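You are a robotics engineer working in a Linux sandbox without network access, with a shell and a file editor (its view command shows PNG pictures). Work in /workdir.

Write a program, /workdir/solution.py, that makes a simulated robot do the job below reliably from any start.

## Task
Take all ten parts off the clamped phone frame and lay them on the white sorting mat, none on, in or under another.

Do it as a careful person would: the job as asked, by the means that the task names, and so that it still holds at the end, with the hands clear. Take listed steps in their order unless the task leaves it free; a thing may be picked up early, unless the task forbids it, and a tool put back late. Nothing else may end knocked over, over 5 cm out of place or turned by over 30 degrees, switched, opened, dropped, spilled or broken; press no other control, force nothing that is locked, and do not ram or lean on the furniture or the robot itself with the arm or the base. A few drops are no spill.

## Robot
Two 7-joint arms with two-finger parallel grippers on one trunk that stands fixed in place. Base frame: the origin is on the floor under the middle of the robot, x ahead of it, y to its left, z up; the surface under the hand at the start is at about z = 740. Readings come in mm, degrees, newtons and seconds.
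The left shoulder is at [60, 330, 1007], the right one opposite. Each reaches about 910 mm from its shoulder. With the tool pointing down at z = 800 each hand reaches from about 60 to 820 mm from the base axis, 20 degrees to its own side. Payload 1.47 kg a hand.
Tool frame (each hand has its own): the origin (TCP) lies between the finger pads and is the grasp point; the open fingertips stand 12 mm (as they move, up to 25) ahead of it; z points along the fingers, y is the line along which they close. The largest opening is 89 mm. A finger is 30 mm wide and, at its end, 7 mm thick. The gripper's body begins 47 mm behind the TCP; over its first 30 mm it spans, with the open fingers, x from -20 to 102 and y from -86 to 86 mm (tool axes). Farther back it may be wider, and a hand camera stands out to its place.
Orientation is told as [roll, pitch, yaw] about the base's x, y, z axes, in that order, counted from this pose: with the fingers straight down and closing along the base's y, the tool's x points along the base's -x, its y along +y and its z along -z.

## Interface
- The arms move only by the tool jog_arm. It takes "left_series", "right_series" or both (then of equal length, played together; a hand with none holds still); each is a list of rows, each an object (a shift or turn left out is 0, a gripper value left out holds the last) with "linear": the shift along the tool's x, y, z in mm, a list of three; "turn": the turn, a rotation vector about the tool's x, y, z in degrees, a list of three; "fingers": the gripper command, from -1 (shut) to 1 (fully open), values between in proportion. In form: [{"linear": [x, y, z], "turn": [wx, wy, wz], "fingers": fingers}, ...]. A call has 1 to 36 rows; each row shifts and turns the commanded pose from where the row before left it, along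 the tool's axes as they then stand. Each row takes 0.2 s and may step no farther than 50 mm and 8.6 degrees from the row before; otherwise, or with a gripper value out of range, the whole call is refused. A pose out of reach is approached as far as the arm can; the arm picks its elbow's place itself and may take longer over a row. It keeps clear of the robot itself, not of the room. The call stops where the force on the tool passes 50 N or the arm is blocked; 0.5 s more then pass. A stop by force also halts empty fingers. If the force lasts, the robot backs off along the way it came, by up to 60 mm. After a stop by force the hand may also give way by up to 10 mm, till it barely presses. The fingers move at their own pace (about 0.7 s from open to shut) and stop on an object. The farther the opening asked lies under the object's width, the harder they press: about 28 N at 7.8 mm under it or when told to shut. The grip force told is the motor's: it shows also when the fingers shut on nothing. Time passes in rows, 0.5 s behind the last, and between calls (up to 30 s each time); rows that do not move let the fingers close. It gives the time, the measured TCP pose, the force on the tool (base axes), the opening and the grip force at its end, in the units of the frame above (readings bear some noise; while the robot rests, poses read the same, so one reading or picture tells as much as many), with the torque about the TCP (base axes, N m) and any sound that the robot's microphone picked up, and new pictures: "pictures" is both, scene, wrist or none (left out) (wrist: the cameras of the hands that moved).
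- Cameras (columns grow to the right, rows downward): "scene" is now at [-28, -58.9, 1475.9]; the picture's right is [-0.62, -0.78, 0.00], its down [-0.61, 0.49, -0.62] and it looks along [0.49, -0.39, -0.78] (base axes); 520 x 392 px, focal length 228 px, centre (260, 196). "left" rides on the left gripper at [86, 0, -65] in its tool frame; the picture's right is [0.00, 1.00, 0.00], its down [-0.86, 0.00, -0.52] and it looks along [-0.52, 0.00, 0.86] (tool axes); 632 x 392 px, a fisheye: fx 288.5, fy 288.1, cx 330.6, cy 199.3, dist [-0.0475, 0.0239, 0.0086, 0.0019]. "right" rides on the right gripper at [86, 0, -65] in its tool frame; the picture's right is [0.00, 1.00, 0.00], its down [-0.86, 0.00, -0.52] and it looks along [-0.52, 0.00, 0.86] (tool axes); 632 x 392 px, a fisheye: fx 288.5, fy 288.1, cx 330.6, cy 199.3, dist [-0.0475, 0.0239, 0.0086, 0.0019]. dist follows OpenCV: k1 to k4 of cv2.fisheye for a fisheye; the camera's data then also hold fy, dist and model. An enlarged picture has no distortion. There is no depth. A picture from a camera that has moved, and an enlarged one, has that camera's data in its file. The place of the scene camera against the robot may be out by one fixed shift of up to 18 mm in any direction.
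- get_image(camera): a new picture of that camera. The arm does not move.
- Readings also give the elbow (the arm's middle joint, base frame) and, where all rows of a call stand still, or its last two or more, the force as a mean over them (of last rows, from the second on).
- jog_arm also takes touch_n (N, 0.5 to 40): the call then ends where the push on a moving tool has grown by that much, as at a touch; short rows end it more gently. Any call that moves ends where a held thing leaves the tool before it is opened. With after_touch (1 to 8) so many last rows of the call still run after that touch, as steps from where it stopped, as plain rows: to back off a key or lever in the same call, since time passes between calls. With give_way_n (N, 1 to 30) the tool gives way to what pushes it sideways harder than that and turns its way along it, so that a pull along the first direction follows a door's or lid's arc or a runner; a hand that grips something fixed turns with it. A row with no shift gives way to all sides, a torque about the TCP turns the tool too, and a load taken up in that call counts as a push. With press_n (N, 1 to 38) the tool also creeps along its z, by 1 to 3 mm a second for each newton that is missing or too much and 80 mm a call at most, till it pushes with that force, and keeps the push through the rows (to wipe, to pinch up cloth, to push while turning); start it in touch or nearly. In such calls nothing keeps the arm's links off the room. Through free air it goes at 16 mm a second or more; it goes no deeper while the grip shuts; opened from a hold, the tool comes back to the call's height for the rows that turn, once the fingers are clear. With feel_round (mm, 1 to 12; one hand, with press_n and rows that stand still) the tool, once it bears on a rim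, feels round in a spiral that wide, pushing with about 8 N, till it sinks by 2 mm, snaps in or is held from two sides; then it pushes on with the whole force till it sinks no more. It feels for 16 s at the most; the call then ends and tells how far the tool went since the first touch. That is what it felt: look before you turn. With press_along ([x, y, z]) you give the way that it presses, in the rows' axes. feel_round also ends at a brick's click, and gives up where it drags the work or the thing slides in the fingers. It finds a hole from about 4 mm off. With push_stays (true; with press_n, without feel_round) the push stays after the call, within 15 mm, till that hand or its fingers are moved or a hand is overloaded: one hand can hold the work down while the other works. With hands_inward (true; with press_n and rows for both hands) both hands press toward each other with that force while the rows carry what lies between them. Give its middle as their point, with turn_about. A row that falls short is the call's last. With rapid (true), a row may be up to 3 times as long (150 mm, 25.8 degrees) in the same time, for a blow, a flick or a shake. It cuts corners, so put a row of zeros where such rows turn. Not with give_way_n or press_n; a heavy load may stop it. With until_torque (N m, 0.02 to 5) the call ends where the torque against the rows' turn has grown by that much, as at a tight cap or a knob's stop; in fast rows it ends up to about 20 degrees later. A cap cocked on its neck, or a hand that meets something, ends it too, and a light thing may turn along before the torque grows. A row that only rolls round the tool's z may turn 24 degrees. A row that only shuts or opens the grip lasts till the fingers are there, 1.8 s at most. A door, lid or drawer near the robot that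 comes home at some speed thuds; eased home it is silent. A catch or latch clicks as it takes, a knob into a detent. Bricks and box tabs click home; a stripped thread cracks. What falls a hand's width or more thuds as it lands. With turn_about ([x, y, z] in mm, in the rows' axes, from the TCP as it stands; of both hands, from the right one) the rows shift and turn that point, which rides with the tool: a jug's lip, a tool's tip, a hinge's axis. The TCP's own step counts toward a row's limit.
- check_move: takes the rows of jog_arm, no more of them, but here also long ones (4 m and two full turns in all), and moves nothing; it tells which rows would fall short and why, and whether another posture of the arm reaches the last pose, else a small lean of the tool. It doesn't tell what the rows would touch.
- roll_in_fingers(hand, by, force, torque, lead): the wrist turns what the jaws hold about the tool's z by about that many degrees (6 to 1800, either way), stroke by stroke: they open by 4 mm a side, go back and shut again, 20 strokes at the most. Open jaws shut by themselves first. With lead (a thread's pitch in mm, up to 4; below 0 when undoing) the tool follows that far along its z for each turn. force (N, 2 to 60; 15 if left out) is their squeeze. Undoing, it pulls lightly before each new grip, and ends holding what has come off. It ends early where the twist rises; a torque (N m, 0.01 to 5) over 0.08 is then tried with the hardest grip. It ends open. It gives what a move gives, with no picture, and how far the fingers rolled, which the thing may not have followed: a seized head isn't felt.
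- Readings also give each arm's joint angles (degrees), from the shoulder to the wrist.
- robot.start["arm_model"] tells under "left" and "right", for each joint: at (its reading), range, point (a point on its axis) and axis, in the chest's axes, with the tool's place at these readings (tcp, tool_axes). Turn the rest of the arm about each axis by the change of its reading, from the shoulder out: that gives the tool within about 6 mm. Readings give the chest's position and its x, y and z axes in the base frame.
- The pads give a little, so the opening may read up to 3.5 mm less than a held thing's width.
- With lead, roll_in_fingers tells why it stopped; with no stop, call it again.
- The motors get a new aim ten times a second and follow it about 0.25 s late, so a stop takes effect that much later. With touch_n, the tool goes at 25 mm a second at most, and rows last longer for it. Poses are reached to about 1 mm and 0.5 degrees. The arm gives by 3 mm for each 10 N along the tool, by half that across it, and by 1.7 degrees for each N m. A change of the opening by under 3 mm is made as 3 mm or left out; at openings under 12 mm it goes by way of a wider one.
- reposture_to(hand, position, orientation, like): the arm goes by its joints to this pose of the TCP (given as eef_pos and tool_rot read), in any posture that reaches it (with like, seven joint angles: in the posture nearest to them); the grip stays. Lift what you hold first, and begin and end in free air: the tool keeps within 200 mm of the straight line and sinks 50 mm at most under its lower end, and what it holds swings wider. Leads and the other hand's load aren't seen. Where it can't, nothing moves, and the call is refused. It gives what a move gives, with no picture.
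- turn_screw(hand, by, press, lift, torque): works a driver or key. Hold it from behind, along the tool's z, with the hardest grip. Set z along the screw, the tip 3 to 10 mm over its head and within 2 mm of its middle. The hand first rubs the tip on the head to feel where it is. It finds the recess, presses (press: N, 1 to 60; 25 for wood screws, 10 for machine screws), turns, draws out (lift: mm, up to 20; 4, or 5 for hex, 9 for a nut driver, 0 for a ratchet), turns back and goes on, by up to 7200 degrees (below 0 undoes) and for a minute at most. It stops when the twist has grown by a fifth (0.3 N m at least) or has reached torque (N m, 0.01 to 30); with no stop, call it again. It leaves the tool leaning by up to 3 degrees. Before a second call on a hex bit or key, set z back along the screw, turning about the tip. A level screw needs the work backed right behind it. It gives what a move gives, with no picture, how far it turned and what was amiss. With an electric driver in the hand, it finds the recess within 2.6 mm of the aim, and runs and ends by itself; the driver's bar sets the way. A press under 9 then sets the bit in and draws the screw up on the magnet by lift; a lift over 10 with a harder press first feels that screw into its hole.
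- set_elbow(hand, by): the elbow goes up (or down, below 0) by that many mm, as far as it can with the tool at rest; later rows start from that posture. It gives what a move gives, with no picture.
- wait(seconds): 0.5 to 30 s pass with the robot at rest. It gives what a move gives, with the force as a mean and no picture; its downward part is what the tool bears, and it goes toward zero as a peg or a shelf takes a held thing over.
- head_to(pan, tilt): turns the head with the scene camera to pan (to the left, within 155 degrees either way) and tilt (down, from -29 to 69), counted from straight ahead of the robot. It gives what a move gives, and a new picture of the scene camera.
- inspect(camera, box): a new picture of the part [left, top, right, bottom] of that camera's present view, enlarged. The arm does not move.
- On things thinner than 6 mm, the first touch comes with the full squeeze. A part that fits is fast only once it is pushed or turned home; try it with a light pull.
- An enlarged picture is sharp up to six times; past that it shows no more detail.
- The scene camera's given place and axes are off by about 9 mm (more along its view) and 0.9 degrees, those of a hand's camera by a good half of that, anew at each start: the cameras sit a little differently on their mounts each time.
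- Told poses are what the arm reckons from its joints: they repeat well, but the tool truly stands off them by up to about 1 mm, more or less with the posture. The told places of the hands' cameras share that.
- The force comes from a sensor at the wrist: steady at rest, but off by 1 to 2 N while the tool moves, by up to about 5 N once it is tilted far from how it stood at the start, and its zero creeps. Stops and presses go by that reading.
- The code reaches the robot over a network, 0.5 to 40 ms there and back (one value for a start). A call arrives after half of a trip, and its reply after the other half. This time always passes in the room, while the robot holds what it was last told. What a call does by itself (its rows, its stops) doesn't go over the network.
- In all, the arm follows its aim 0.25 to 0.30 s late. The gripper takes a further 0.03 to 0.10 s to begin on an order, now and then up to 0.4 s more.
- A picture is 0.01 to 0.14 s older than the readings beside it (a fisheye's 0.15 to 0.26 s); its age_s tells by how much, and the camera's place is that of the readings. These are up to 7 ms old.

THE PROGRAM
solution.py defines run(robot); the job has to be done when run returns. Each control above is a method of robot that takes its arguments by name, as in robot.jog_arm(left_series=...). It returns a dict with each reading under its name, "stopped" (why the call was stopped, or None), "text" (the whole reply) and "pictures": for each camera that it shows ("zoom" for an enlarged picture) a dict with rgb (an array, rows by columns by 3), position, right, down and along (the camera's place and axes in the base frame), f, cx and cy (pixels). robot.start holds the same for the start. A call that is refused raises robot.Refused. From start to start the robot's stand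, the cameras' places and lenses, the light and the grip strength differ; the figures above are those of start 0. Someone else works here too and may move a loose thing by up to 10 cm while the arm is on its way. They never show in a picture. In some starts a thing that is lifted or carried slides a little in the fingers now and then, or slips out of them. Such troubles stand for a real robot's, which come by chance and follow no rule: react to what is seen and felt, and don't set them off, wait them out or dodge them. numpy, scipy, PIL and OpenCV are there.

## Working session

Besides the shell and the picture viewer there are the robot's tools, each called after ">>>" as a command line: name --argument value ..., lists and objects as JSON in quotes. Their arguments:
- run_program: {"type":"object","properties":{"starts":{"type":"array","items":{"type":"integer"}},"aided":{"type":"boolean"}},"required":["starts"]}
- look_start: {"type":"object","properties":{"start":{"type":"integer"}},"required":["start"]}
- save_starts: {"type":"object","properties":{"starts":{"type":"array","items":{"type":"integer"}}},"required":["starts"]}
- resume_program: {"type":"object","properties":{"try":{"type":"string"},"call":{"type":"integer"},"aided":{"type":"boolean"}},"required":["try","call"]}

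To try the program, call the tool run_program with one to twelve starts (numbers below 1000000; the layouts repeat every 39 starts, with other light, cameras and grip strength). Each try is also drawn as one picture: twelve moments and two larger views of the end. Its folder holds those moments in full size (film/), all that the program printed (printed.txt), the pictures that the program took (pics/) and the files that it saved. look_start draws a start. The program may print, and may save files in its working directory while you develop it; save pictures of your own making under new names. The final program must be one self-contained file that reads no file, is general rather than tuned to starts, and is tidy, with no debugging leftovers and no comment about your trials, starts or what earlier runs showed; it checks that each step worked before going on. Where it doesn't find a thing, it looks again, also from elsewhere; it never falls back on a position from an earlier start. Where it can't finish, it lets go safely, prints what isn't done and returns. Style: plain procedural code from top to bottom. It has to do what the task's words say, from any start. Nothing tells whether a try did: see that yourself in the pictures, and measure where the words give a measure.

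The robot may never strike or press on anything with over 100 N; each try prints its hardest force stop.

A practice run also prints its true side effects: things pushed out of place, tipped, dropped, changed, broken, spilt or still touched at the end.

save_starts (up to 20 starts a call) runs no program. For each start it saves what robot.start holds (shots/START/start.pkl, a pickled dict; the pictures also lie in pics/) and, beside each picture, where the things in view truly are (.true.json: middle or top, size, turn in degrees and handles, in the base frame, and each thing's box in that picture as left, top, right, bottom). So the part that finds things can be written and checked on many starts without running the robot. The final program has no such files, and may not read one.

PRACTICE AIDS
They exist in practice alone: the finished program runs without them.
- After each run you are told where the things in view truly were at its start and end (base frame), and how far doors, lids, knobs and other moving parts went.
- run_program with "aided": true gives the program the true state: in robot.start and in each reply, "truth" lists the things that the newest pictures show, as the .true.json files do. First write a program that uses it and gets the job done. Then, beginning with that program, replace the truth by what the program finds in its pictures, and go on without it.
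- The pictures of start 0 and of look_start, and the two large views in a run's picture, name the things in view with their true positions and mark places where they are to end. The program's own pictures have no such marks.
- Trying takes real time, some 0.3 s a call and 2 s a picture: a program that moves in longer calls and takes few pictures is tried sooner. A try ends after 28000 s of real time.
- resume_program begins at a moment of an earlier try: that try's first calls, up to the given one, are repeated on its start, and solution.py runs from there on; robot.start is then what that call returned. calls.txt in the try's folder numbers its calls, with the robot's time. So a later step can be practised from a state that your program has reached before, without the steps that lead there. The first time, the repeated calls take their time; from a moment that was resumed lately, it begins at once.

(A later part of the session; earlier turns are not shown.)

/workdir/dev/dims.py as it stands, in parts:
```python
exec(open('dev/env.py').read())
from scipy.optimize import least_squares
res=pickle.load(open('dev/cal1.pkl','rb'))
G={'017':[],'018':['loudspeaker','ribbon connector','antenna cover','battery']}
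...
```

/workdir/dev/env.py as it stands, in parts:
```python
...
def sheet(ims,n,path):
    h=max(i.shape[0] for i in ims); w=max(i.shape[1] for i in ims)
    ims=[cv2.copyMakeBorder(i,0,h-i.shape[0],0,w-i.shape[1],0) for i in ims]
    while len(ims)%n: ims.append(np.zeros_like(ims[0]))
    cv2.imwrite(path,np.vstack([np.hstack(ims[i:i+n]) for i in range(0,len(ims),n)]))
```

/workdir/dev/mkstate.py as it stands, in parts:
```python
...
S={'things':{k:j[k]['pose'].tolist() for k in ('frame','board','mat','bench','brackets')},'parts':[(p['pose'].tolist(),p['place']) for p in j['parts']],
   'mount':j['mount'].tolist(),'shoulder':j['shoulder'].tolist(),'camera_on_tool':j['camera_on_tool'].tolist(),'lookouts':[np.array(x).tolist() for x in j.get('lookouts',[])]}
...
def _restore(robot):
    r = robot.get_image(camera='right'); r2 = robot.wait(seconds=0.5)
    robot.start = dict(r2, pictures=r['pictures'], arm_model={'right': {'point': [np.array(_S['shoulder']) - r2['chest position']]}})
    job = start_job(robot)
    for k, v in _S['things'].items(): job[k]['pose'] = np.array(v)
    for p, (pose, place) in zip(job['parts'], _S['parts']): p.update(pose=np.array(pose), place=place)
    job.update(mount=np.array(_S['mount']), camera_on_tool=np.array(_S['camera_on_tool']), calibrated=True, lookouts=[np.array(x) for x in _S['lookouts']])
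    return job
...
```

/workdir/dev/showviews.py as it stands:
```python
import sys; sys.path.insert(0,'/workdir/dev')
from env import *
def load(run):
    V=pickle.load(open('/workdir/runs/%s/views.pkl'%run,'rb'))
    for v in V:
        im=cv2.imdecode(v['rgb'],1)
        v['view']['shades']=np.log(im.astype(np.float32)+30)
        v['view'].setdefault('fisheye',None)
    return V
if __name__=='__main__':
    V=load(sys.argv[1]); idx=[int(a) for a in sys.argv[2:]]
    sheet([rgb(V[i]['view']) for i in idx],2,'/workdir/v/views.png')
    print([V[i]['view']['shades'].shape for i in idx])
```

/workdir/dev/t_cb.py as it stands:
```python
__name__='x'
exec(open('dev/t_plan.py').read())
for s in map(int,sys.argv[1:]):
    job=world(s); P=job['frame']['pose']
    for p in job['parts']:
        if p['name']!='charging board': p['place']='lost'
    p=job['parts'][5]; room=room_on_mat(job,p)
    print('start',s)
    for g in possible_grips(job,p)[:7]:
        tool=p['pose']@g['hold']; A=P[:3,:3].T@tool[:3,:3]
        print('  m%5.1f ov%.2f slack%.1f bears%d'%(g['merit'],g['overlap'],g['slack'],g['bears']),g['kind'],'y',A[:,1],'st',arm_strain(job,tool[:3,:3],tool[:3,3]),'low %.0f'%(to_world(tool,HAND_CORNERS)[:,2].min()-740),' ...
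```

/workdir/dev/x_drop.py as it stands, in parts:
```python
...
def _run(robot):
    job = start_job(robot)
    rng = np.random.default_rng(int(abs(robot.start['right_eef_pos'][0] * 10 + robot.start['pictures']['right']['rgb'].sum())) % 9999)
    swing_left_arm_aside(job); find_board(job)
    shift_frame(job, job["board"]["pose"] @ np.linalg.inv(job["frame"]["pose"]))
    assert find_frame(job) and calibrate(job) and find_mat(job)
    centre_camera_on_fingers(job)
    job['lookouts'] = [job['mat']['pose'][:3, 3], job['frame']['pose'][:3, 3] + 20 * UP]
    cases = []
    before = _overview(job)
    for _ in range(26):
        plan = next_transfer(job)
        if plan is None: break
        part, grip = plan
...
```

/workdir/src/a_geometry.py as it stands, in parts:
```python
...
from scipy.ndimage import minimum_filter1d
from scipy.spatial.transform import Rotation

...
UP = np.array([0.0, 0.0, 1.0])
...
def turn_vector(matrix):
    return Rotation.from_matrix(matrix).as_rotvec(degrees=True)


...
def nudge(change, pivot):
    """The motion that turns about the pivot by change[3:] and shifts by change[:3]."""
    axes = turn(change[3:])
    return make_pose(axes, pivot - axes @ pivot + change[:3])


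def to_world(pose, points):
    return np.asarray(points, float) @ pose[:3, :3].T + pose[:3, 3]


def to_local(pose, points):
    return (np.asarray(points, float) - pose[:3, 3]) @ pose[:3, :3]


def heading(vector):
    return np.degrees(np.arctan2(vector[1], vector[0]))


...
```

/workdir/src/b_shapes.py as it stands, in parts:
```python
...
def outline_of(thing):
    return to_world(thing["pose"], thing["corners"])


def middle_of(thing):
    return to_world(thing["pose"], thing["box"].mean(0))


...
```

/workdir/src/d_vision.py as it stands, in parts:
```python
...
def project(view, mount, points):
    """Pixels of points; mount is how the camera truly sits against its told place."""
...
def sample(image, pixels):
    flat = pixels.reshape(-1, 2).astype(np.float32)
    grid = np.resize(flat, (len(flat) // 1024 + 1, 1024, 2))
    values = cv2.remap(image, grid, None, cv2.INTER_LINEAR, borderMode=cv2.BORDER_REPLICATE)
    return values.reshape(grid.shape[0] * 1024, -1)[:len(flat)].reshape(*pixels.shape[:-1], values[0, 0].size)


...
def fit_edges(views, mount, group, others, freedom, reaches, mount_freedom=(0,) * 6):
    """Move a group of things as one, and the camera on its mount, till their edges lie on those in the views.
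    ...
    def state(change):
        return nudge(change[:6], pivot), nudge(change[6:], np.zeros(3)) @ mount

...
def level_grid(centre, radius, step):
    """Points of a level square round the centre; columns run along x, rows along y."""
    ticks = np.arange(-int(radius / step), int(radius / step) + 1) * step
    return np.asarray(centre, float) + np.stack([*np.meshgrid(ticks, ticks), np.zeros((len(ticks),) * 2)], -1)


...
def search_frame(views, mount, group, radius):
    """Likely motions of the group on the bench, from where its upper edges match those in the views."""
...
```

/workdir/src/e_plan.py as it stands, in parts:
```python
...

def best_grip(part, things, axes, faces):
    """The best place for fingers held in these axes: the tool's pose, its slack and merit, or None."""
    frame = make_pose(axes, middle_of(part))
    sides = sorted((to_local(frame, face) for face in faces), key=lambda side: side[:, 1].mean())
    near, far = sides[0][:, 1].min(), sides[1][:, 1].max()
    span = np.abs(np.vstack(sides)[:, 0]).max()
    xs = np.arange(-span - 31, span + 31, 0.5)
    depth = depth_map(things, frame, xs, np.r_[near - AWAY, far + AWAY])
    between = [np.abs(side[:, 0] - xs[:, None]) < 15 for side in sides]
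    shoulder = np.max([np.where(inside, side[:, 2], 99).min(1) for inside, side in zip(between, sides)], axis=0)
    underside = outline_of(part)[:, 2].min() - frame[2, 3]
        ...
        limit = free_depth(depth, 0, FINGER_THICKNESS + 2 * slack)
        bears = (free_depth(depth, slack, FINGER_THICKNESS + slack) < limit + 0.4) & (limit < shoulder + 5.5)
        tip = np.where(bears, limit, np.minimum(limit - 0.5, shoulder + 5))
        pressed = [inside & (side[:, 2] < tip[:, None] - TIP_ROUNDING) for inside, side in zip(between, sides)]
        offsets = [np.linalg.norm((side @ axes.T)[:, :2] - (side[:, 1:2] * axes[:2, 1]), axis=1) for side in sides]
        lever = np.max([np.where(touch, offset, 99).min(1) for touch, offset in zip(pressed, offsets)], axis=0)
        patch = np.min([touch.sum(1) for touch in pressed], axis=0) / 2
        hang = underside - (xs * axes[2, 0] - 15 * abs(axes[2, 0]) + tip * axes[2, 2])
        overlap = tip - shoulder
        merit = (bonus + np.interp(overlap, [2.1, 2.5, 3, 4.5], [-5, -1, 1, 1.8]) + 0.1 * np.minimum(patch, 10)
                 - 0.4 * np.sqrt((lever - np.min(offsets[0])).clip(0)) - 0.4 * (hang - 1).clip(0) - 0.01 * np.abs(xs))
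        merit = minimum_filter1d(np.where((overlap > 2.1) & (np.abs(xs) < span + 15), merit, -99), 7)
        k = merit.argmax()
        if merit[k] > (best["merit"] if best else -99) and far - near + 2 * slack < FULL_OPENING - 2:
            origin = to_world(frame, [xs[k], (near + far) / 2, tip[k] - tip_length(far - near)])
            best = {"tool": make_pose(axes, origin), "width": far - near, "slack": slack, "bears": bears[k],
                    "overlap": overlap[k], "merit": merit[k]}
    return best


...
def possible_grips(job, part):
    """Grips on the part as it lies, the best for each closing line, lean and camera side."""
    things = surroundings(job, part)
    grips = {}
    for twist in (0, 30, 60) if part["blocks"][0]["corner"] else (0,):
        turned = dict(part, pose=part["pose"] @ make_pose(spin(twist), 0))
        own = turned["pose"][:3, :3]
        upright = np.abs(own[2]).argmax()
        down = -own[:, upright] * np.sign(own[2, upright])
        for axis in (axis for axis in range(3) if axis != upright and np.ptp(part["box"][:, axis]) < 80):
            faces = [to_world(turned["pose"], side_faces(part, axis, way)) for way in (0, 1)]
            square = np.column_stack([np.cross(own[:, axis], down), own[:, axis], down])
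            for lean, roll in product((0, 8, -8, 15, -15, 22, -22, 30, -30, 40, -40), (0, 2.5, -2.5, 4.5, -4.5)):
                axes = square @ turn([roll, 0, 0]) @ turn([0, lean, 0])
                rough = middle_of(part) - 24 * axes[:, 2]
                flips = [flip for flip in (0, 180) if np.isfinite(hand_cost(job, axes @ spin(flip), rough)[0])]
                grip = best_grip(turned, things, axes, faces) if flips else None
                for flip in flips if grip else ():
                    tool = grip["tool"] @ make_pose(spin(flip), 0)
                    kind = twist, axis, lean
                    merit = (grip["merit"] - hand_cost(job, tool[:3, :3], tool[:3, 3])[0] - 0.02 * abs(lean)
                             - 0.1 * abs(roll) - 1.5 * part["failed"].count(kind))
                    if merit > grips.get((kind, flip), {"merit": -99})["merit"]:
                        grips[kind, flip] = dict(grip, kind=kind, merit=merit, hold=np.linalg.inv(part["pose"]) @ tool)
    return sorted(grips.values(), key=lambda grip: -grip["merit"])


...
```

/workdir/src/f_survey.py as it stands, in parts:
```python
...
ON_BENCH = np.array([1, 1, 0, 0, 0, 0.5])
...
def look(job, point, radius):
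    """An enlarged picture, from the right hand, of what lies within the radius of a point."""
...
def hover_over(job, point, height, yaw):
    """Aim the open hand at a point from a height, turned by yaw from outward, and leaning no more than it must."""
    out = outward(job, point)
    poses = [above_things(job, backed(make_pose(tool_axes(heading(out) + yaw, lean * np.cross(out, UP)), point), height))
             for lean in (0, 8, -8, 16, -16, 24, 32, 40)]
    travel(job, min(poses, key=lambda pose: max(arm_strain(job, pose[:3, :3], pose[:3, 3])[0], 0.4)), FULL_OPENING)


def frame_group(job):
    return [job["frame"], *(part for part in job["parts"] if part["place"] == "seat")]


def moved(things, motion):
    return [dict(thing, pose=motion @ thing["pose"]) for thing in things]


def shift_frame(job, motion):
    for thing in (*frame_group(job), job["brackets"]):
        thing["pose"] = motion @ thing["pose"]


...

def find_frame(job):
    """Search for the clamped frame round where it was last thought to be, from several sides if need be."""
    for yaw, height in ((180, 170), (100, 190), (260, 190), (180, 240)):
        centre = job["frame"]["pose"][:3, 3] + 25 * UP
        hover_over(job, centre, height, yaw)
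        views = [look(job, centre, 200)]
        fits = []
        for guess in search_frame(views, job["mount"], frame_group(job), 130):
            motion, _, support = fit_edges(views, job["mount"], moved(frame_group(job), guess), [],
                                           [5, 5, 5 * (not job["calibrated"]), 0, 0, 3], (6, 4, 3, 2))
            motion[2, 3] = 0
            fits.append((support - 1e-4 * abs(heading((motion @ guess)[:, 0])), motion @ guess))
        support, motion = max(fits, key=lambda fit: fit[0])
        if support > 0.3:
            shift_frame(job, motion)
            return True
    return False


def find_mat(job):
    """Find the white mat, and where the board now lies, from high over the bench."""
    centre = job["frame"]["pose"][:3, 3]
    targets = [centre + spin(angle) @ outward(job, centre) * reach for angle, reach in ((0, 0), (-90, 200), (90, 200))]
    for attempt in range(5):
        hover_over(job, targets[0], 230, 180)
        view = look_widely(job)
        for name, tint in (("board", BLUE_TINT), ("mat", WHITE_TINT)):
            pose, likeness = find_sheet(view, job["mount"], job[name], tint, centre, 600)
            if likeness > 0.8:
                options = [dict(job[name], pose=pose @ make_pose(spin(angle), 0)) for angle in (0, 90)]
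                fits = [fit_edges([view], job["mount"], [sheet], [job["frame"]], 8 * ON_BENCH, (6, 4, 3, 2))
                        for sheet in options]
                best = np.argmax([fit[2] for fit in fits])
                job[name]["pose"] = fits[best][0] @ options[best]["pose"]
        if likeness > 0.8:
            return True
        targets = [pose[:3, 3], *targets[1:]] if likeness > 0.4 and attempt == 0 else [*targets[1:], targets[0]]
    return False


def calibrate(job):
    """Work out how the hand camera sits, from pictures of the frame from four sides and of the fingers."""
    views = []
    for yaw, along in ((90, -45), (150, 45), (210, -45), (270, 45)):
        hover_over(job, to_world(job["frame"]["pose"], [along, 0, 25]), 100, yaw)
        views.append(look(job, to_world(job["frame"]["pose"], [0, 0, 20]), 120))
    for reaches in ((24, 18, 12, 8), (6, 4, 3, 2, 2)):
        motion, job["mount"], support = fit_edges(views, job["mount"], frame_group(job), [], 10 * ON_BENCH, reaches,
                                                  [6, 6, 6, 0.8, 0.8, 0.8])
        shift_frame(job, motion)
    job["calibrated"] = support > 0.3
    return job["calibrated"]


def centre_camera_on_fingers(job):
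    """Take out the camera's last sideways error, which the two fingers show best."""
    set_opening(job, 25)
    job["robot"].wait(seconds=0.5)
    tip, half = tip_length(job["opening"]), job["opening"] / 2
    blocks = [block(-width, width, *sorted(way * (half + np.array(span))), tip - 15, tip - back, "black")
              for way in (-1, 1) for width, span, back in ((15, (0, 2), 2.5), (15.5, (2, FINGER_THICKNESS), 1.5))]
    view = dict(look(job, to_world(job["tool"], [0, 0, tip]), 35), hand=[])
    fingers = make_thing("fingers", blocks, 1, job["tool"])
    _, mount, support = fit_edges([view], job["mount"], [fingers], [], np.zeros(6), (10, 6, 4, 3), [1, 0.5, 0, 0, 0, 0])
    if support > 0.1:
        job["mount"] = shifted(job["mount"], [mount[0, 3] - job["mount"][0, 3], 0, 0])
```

>>> resume_program --try "runs/022_start0" --call 257

```text
start 0: the program ran to its end; ended at 652 s after 233 calls; force stops 0; side effects: none; picture: runs/025_start0/film.png
truly, at the start (base frame, mm): white sorting mat top [414.0, -550.0, 740.0], turned 90.0 degrees; blue charging board middle [436.0, -188.0, 764.0], turned -90.0 degrees; vibration motor middle [402.0, -188.0, 764.0], turned -90.0 degrees; green main board middle [429.0, -286.0, 764.0], turned -90.0 degrees; earpiece middle [429.0, -317.0, 764.0], turned -90.0 degrees; small camera module middle [408.0, -317.0, 765.0], turned -90.0 degrees; large camera module middle [451.0, -317.0, 765.0], turned -90.0 degrees; black pouch battery middle [429.0, -233.0, 764.0], turned -90.0 degrees; orange ribbon connector middle [422.0, -239.0, 768.0], turned -90.0 degrees; loudspeaker module middle [445.0, -188.0, 768.0], turned -90.0 degrees; antenna cover middle [446.0, -286.0, 768.0], turned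 -90.0 degrees; clamped phone frame middle [429.0, -250.0, 755.0], turned -90.0 degrees; blue work board middle [424.0, -250.0, 743.0], turned -90.0 degrees
truly, at the end (base frame, mm): white sorting mat top [414.0, -550.0, 740.0], turned 90.0 degrees; blue charging board middle [434.0, -187.0, 766.0], turned -91.0 degrees; green main board middle [428.0, -285.0, 764.0], turned -90.0 degrees; black pouch battery middle [435.0, -309.0, 771.0], turned -131.0 degrees; orange ribbon connector middle [461.0, -653.0, 742.0], turned 180.0 degrees; antenna cover middle [433.0, -363.0, 755.0], turned -85.0 degrees; clamped phone frame middle [428.0, -249.0, 755.0], turned -90.0 degrees; blue work board middle [424.0, -249.0, 743.0], turned -90.0 degrees
 378s
```

```bash
cd /workdir && grep -h "RES\|hand low" runs/025_start0/log.txt | cut -c1-200
```

```text
   20 RES -30 2.5 0 touch 0.9 [ 0.47 -0.16  0.28] pre 0.9 shut 17.2 [0.4, -0.5, 0.4] [ 0.36 -0.45  0.48] lifted 17.2
   38 RES -30 4.5 0 touch 0.6 [0.21 0.02 0.52] pre 0.6 shut 17.6 [0.4, 0.0, 0.6] [ 0.18 -0.08  0.67] lifted 17.6
   55 RES -40 0 0 touch 0.9 [0.05 0.35 0.58] pre 0.9 shut 16.7 [0.3, -0.8, 0.7] [-0.02 -0.16  0.64] lifted 16.7
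   79 RES -30 0 0 touch 1.0 [-0.31 -0.06  0.97] pre 1.0 shut 16.7 [0.3, -0.8, 0.7] [-0.4  -0.36  1.02] lifted 16.7
   98 RES -22 4.5 0 touch 0.9 [0.05 0.1  0.29] pre 0.9 shut 17.6 [0.6, -0.2, 0.5] [-0.09  0.    0.46] lifted 17.6
  117 RES -22 2.5 0 touch 0.7 [0.06 0.06 0.3 ] pre 0.7 shut 17.2 [0.4, -0.8, 0.7] [ 0.1  -0.14  0.4 ] lifted 17.2
  135 RES -15 4.5 0 touch 1.0 [-0.05  0.41  0.34] pre 1.0 shut 17.6 [0.3, -1.7, 0.5] [-0.04 -0.09  0.38] lifted 17.6
  154 RES -15 2.5 0 touch 0.4 [ 0.68 -0.8   0.02] pre 0.4 shut 17.2 [0.3, 0.6, 0.5] [ 0.7  -0.6   0.11] lifted 17.2
  172 RES -22 0 0 touch 0.4 [ 0.76 -0.03  0.26] pre 0.4 shut 16.7 [0.4, 0.0, 0.4] [ 0.67 -0.03  0.29] lifted 16.7
  190 RES -8 4.5 0 touch 0.6 [-0.21 -0.56  0.5 ] pre 0.6 shut 17.6 [0.5, -0.1, 0.3] [-0.21 -0.36  0.49] lifted 17.6
  210 RES -30 2.5 0 touch 0.8 [0.7  0.03 0.14] pre 0.8 shut 17.2 [0.4, -0.2, 0.8] [ 0.75 -0.07  0.23] lifted 16.7
  230 RES -30 4.5 0 touch 1.0 [-0.01 -0.44  0.46] pre 1.0 shut 17.6 [0.7, 1.0, 0.5] [ 0.03 -0.33  0.54] lifted 17.6
  248 RES -40 0 0 touch 0.9 [ 0.07 -0.49  0.44] pre 0.9 shut 16.7 [0.6, 1.1, 0.6] [-0.02 -0.19  0.64] lifted 16.7
  265 RES -30 0 0 touch 0.7 [0.   0.12 0.45] pre 0.7 shut 16.7 [0.6, -0.2, 0.5] [0.   0.02 0.45] lifted 16.7
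  286 RES -22 4.5 0 touch 0.9 [-0.05  0.13  0.44] pre 0.9 shut 17.6 [0.7, -0.6, 0.5] [-0.19 -0.16  0.63] lifted 17.6
  305 RES -22 2.5 0 touch 0.4 [0.18 0.35 0.24] pre 0.4 shut 17.2 [0.5, -2.2, 0.3] [ 0.   -0.25  0.34] lifted 17.2
  322 RES -15 4.5 0 touch 0.8 [-0.1   0.06  0.18] pre 0.8 shut 17.6 [0.6, -0.5, 0.2] [-0.07 -0.23  0.29] lifted 17.6
  340 RES -15 2.5 0 touch 1.2 [-0.28 -0.28  0.36] pre 1.2 shut 17.2 [0.6, 0.5, 0.4] [-0.45 -0.28  0.51] lifted 17.2
  358 RES -22 0 0 touch 0.5 [ 0.15 -0.56  0.39] pre 0.5 shut 17.2 [0.3, 0.2, 0.4] [ 0.15 -0.66  0.39] lifted 17.2
  378 RES -8 4.5 0 touch 0.5 [-0.2   0.4   0.42] pre 0.5 shut 18.0 [0.6, -0.4, 0.2] [-0.3   0.29  0.45] lifted 18.0
```

```bash
cd /workdir && cat > dev/t_cb2.py <<'EOF'
import sys; sys.path.insert(0,'/workdir/dev')
from showviews import *
V=load(sys.argv[1]); ims=[]
for i,v in enumerate(V):
    j=v['job']; m,_,s=fit_edges([v['view']],j['mount'],frame_group(j),[],2*ON_BENCH,(10,6,4,3,2))
    p=moved([j['parts'][5]],m)[0]; P=m@j['frame']['pose']
    m2,_,s2=fit_edges([v['view']],j['mount'],[p],[],[2,2,0,0,0,3],(10,6,4,3,2))
    print(i,(to_local(P,to_world(m2,middle_of(p)))-to_local(P,middle_of(p))).round(2),turn_vector(m2[:3,:3]).round(1),round(s2,2))
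EOF
python dev/t_cb2.py 025_start0; python dev/t_cb2.py 024_start0 | head -5
```

```text
0 [ 0.16 -0.35  0.  ] [0.  0.  0.4] 0.4
1 [ 0.23 -0.65  0.  ] [0.  0.  0.8] 0.41
2 [ 0.06 -0.53  0.  ] [0.  0.  0.3] 0.35
3 [ 0.3  -0.47  0.  ] [ 0.   0.  -0.9] 0.41
4 [0.09 0.08 0.  ] [0.  0.  0.3] 0.54
5 [0.19 0.11 0.  ] [0.  0.  0.7] 0.51
6 [ 0.01 -0.31  0.  ] [0.  0.  0.1] 0.6
7 [ 0.01 -0.33  0.  ] [0.  0.  0.2] 0.54
8 [0.1  0.14 0.  ] [0.  0.  0.3] 0.49
9 [-0.03 -0.16  0.  ] [0. 0. 0.] 0.58
10 [ 0.16 -0.35  0.  ] [0.  0.  0.3] 0.39
11 [ 0.21 -0.71  0.  ] [0.  0.  0.9] 0.4
12 [ 0.08 -1.18  0.  ] [0.  0.  0.5] 0.38
13 [ 0.29 -0.34  0.  ] [ 0.   0.  -1.1] 0.38
14 [ 0.13 -0.    0.  ] [0.  0.  0.4] 0.52
15 [ 0.19 -0.23  0.  ] [0.  0.  0.6] 0.49
16 [ 0.02 -0.34  0.  ] [0.  0.  0.1] 0.58
17 [ 0.03 -0.32  0.  ] [0.  0.  0.2] 0.57
18 [ 0.05 -1.67  0.  ] [0.  0.  0.2] 0.46
19 [ 0.15 -0.94  0.  ] [0.  0.  0.7] 0.46
0 [ 0.06 -1.19  0.  ] [0.  0.  0.4] 0.39
1 [0.77 0.09 0.  ] [ 0.  0. -1.] 0.3
2 [0.54 0.4  0.  ] [ 0.  0. -0.] 0.33
3 [0.28 0.46 0.  ] [0.  0.  0.1] 0.33
4 [0.25 0.05 0.  ] [0.  0.  0.7] 0.32
```

```bash
cd /workdir
python - <<'EOF'
import re
s=open('src/e_plan.py').read()
s=s.replace('''def best_grip(part, things, axes, faces):
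    """The best place for fingers held in these axes: the tool's pose, its slack and merit, or None."""
''','''def best_grip(part, things, axes, faces, lean):
    """The best place for fingers held in these axes: the tool's pose, its slack and merit, or None.

    The rounded tips ride over a low side; leaning fingers bite it better, with their corners.
    """
''')
s=s.replace('''        overlap = tip - shoulder
        merit = (bonus + np.interp(overlap, [2.1, 2.5, 3, 4.5], [-5, -1, 1, 1.8]) + 0.1 * np.minimum(patch, 10)
''','''        overlap = tip - shoulder
        bite = overlap + 0.04 * min(abs(lean), 20) - 0.4
        merit = (bonus + np.interp(bite, [2.1, 2.5, 3, 4.5], [-5, -1, 1, 1.8]) + 0.1 * np.minimum(patch, 10)
''')
s=s.replace("np.where((overlap > 2.1) & (np.abs(xs)","np.where((bite > 2.1) & (np.abs(xs)")
s=s.replace("rough = middle_of(part) - 24 * axes[:, 2]","rough = middle_of(part) - 24 * axes[:, 2] + 6 * UP")
s=s.replace("grip = best_grip(turned, things, axes, faces) if flips","grip = best_grip(turned, things, axes, faces, lean) if flips")
open('src/e_plan.py','w').write(s)

s=open('src/f_survey.py').read()
old=s[s.index('def find_frame(job):'):s.index('def find_mat(job):')]
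new='''def spot_frame(job, view, radius):
    """The motion that best lays the frame on a view, and the support for it."""
    freedom = [5, 5, 0, 0, 0, 3] if job["calibrated"] else [5, 5, 5, 1, 1, 3]
    fits = []
    for guess in search_frame([view], job["mount"], frame_group(job), radius):
        motion, _, support = fit_edges([view], job["mount"], moved(frame_group(job), guess), [], freedom, (6, 4, 3, 2))
        fits.append((motion @ guess, support - 1e-4 * abs(heading((motion @ guess)[:, 0]))))
    return max(fits, key=lambda fit: fit[1])


def find_frame(job):
    """Search for the clamped frame round where it was last thought to be, from several sides if need be."""
    centre = job["frame"]["pose"][:3, 3]
    for yaw, height in ((180, 170), (100, 190), (260, 190), (180, 240)):
        hover_over(job, centre + 25 * UP, height, yaw)
        motion, support = spot_frame(job, look(job, centre + 25 * UP, 200), 130)
        if support > 0.3:
            shift_frame(job, nudge([*(to_world(motion, centre) - centre)[:2], 0, 0, 0, heading(motion[:, 0])], centre))
            return True
    return False


'''
s=s.replace(old,new)
old=s[s.index('def calibrate(job):'):s.index('def centre_camera_on_fingers')]
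new='''def calibrate(job, height):
    """Work out how the hand camera sits, from pictures of the frame from four sides."""
    centre = job["frame"]["pose"][:3, 3]
    marks = outline_of(job["frame"])[::10]
    views, seen = [], []
    for yaw, along in ((90, -45), (150, 45), (210, -45), (270, 45)):
        hover_over(job, to_world(job["frame"]["pose"], [along, 0, 25]), height, yaw)
        views.append(look(job, centre + 20 * UP, 120))
        seen.append(project(views[-1], job["mount"], to_world(spot_frame(job, views[-1], 25)[0], marks)))

    def misses(change):
        motion, mount = nudge(change[:6] * ON_BENCH, centre), nudge(change[6:], np.zeros(3))
        return np.r_[change, np.ravel([project(view, mount, to_world(motion, marks)) for view in views] - np.array(seen))]

    rough = least_squares(misses, np.zeros(12), loss="soft_l1").x
    shift_frame(job, nudge(rough[:6] * ON_BENCH, centre))
    motion, mount, support = fit_edges(views, nudge(rough[6:], np.zeros(3)), frame_group(job), [], 10 * ON_BENCH,
                                       (8, 6, 4, 3, 2, 2), [6, 6, 6, 0.8, 0.8, 0.8])
    if support > 0.45:
        shift_frame(job, motion)
        job.update(mount=mount, calibrated=True)
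    return job["calibrated"]


'''
s=s.replace(old,new)
open('src/f_survey.py','w').write(s)
s=open('src/a_geometry.py').read()
s=s.replace("from scipy.spatial.transform","from scipy.optimize import least_squares\nfrom scipy.spatial.transform")
open('src/a_geometry.py','w').write(s)
s=open('src/h_work.py').read()
s=s.replace("find_frame(job) and calibrate(job) and find_mat(job)","find_frame(job) and (calibrate(job, 100) or calibrate(job, 130)) and find_mat(job)")
open('src/h_work.py','w').write(s)
EOF
cat > dev/t_cal.py <<'EOF'
import sys; sys.path.insert(0,'/workdir/dev')
import env
from showviews import *
for run in sys.argv[1:]:
    V=load(run); job=dict(V[1]['job']); t=time.time()
    it=iter([v['view'] for v in V[1:5]])
    env.hover_over=lambda *a:None; env.look=lambda *a:next(it)
    f=env.fit_edges; S=[]
    def g(*a):
        r=f(*a); S.append(round(r[2],2)); return r
    env.fit_edges=g
    ok=env.calibrate(job,100); env.fit_edges=f
    print(run,ok,job['mount'][:3,3],turn_vector(job['mount'][:3,:3]),job['frame']['pose'][:2,3],round(heading(job['frame']['pose'][:,0]),2),[max(S[i:i+6]) for i in range(0,25,6)],'%.1fs'%(time.time()-t), 'was',V[5]['job']['mount'][:3,3],turn_vector(V[5]['job']['mount'][:3,:3]))
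EOF
python dev/t_cal.py 022_start8 022_start0 021_start9 021_start4 | sed 's/np.float64//g'; python dev/t_cb.py 0 1 9 4 | cut -c1-100 | awk '/start/{n=0} n++<4'
```

```text
022_start8 True [-3.57  4.49  2.77] [-0.74  0.36 -0.11] [ 528.64 -249.85] -89.97 [(0.64), (0.59), (0.57), (0.66), (0.61)] 2.8s was [ 4.1  -1.46 -2.26] [-0.97 -0.81  1.9 ]
022_start0 True [ 1.91 -1.81 -1.37] [-0.56 -0.09  0.5 ] [ 428.97 -249.24] -90.03 [(0.57), (0.48), (0.52), (0.59), (0.53)] 3.0s was [ 1.92 -1.85 -1.37] [-0.57 -0.09  0.5 ]
021_start9 True [ 2.95 -0.48  0.26] [-0.74 -0.2   0.03] [586.61 162.61] -45.06 [(0.66), (0.55), (0.56), (0.62), (0.6)] 3.0s was [ 2.95 -0.49  0.26] [-0.74 -0.2   0.03]
021_start4 True [1.73 0.41 0.19] [-0.57 -0.23 -0.44] [656.84  90.83] -45.12 [(0.65), (0.56), (0.57), (0.63), (0.6)] 2.9s was [1.75 0.44 0.19] [-0.56 -0.23 -0.44]
start 0
  m  0.7 ov2.26 slack3.0 bears1 (0, 0, -30) y [ 1.    0.   -0.04] st [0.] low 40 spot cost 0.1
  m  0.6 ov2.20 slack3.0 bears1 (0, 0, -22) y [ 1.    0.   -0.04] st [0.] low 56 spot cost -1.2
  m -0.7 ov2.23 slack3.0 bears1 (0, 0, 22) y [ 1.    0.   -0.04] st [0.81] low 85 spot cost -1.2
start 1
  m  0.6 ov2.23 slack3.0 bears1 (0, 0, 22) y [ 1.   -0.   -0.04] st [0.] low 85 spot cost -1.1
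  m  0.5 ov2.38 slack3.0 bears1 (0, 0, 30) y [ 1.   -0.   -0.04] st [0.5] low 80 spot cost -1.1
  m -0.9 ov2.14 slack3.0 bears1 (0, 0, -15) y [ 1.   -0.   -0.04] st [0.25] low 69 spot cost -0.7
start 9
  m  1.0 ov2.38 slack3.0 bears1 (0, 0, 30) y [ 1.   -0.   -0.04] st [0.1] low 80 spot cost -1.2
  m  0.6 ov2.23 slack3.0 bears1 (0, 0, 22) y [ 1.   -0.   -0.04] st [0.] low 85 spot cost -1.2
  m -1.1 ov2.14 slack3.0 bears1 (0, 0, 15) y [ 1.   -0.   -0.04] st [0.] low 88 spot cost -1.1
start 4
  m  1.0 ov2.38 slack3.0 bears1 (0, 0, 30) y [ 1.   -0.   -0.04] st [0.04] low 80 spot cost -1.0
  m  0.6 ov2.23 slack3.0 bears1 (0, 0, 22) y [ 1.   -0.   -0.04] st [0.] low 85 spot cost -0.9
  m  0.3 ov2.48 slack3.0 bears1 (0, 0, 40) y [ 1.   -0.   -0.04] st [0.84] low 72 spot cost -1.1
```

```bash
cd /workdir && cat > dev/t_diff.py <<'EOF'
import sys; sys.path.insert(0,'/workdir/dev')
from showviews import *
run=sys.argv[1]; V=load(run); C=pickle.load(open('/workdir/runs/%s/cases.pkl'%run,'rb')); ims=[]
for c in C[int(sys.argv[2]):int(sys.argv[3])]:
    a,b=V[c['after'][1]],V[c['before'][1]]; j=a['job']
    grid=level_grid(j['frame']['pose'][:3,3]+20*UP,150,0.75)
    A,B=(sample(x['view']['shades'],project(x['view'],j['mount'],grid)) for x in (a,b))
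    k=np.ones((3,3)); d=np.maximum(A-cv2.dilate(B,k),cv2.erode(B,k)-A).max(2).clip(0)
    ims+=[np.clip(np.exp(A)-30,0,255).astype('u1')[...,::-1],np.dstack([np.clip(d*800,0,255).astype('u1')]*3)]
    print(c['name'],c['truth']['centre'],np.round(a['view']['camera'][:3,3]-b['view']['camera'][:3,3],1))
sheet(ims,4,'/workdir/v/a.png')
EOF
python dev/t_diff.py 022_start0 1 7
```

```text
ribbon connector [421.0, -239.0, 769.0] [1.1 0.4 1.6]
antenna cover [434.0, -363.0, 755.0] [-0.2  1.  -1.1]
battery [436.0, -311.0, 771.0] [-0.3  0.5  0.4]
vibration motor [400.0, -188.0, 765.0] [-0.1 -1.1 -0.3]
vibration motor [346.0, -312.0, 748.0] [ 0.1 -0.4  0. ]
charging board [435.0, -187.0, 766.0] [ 0.   0.  -1.6]
```

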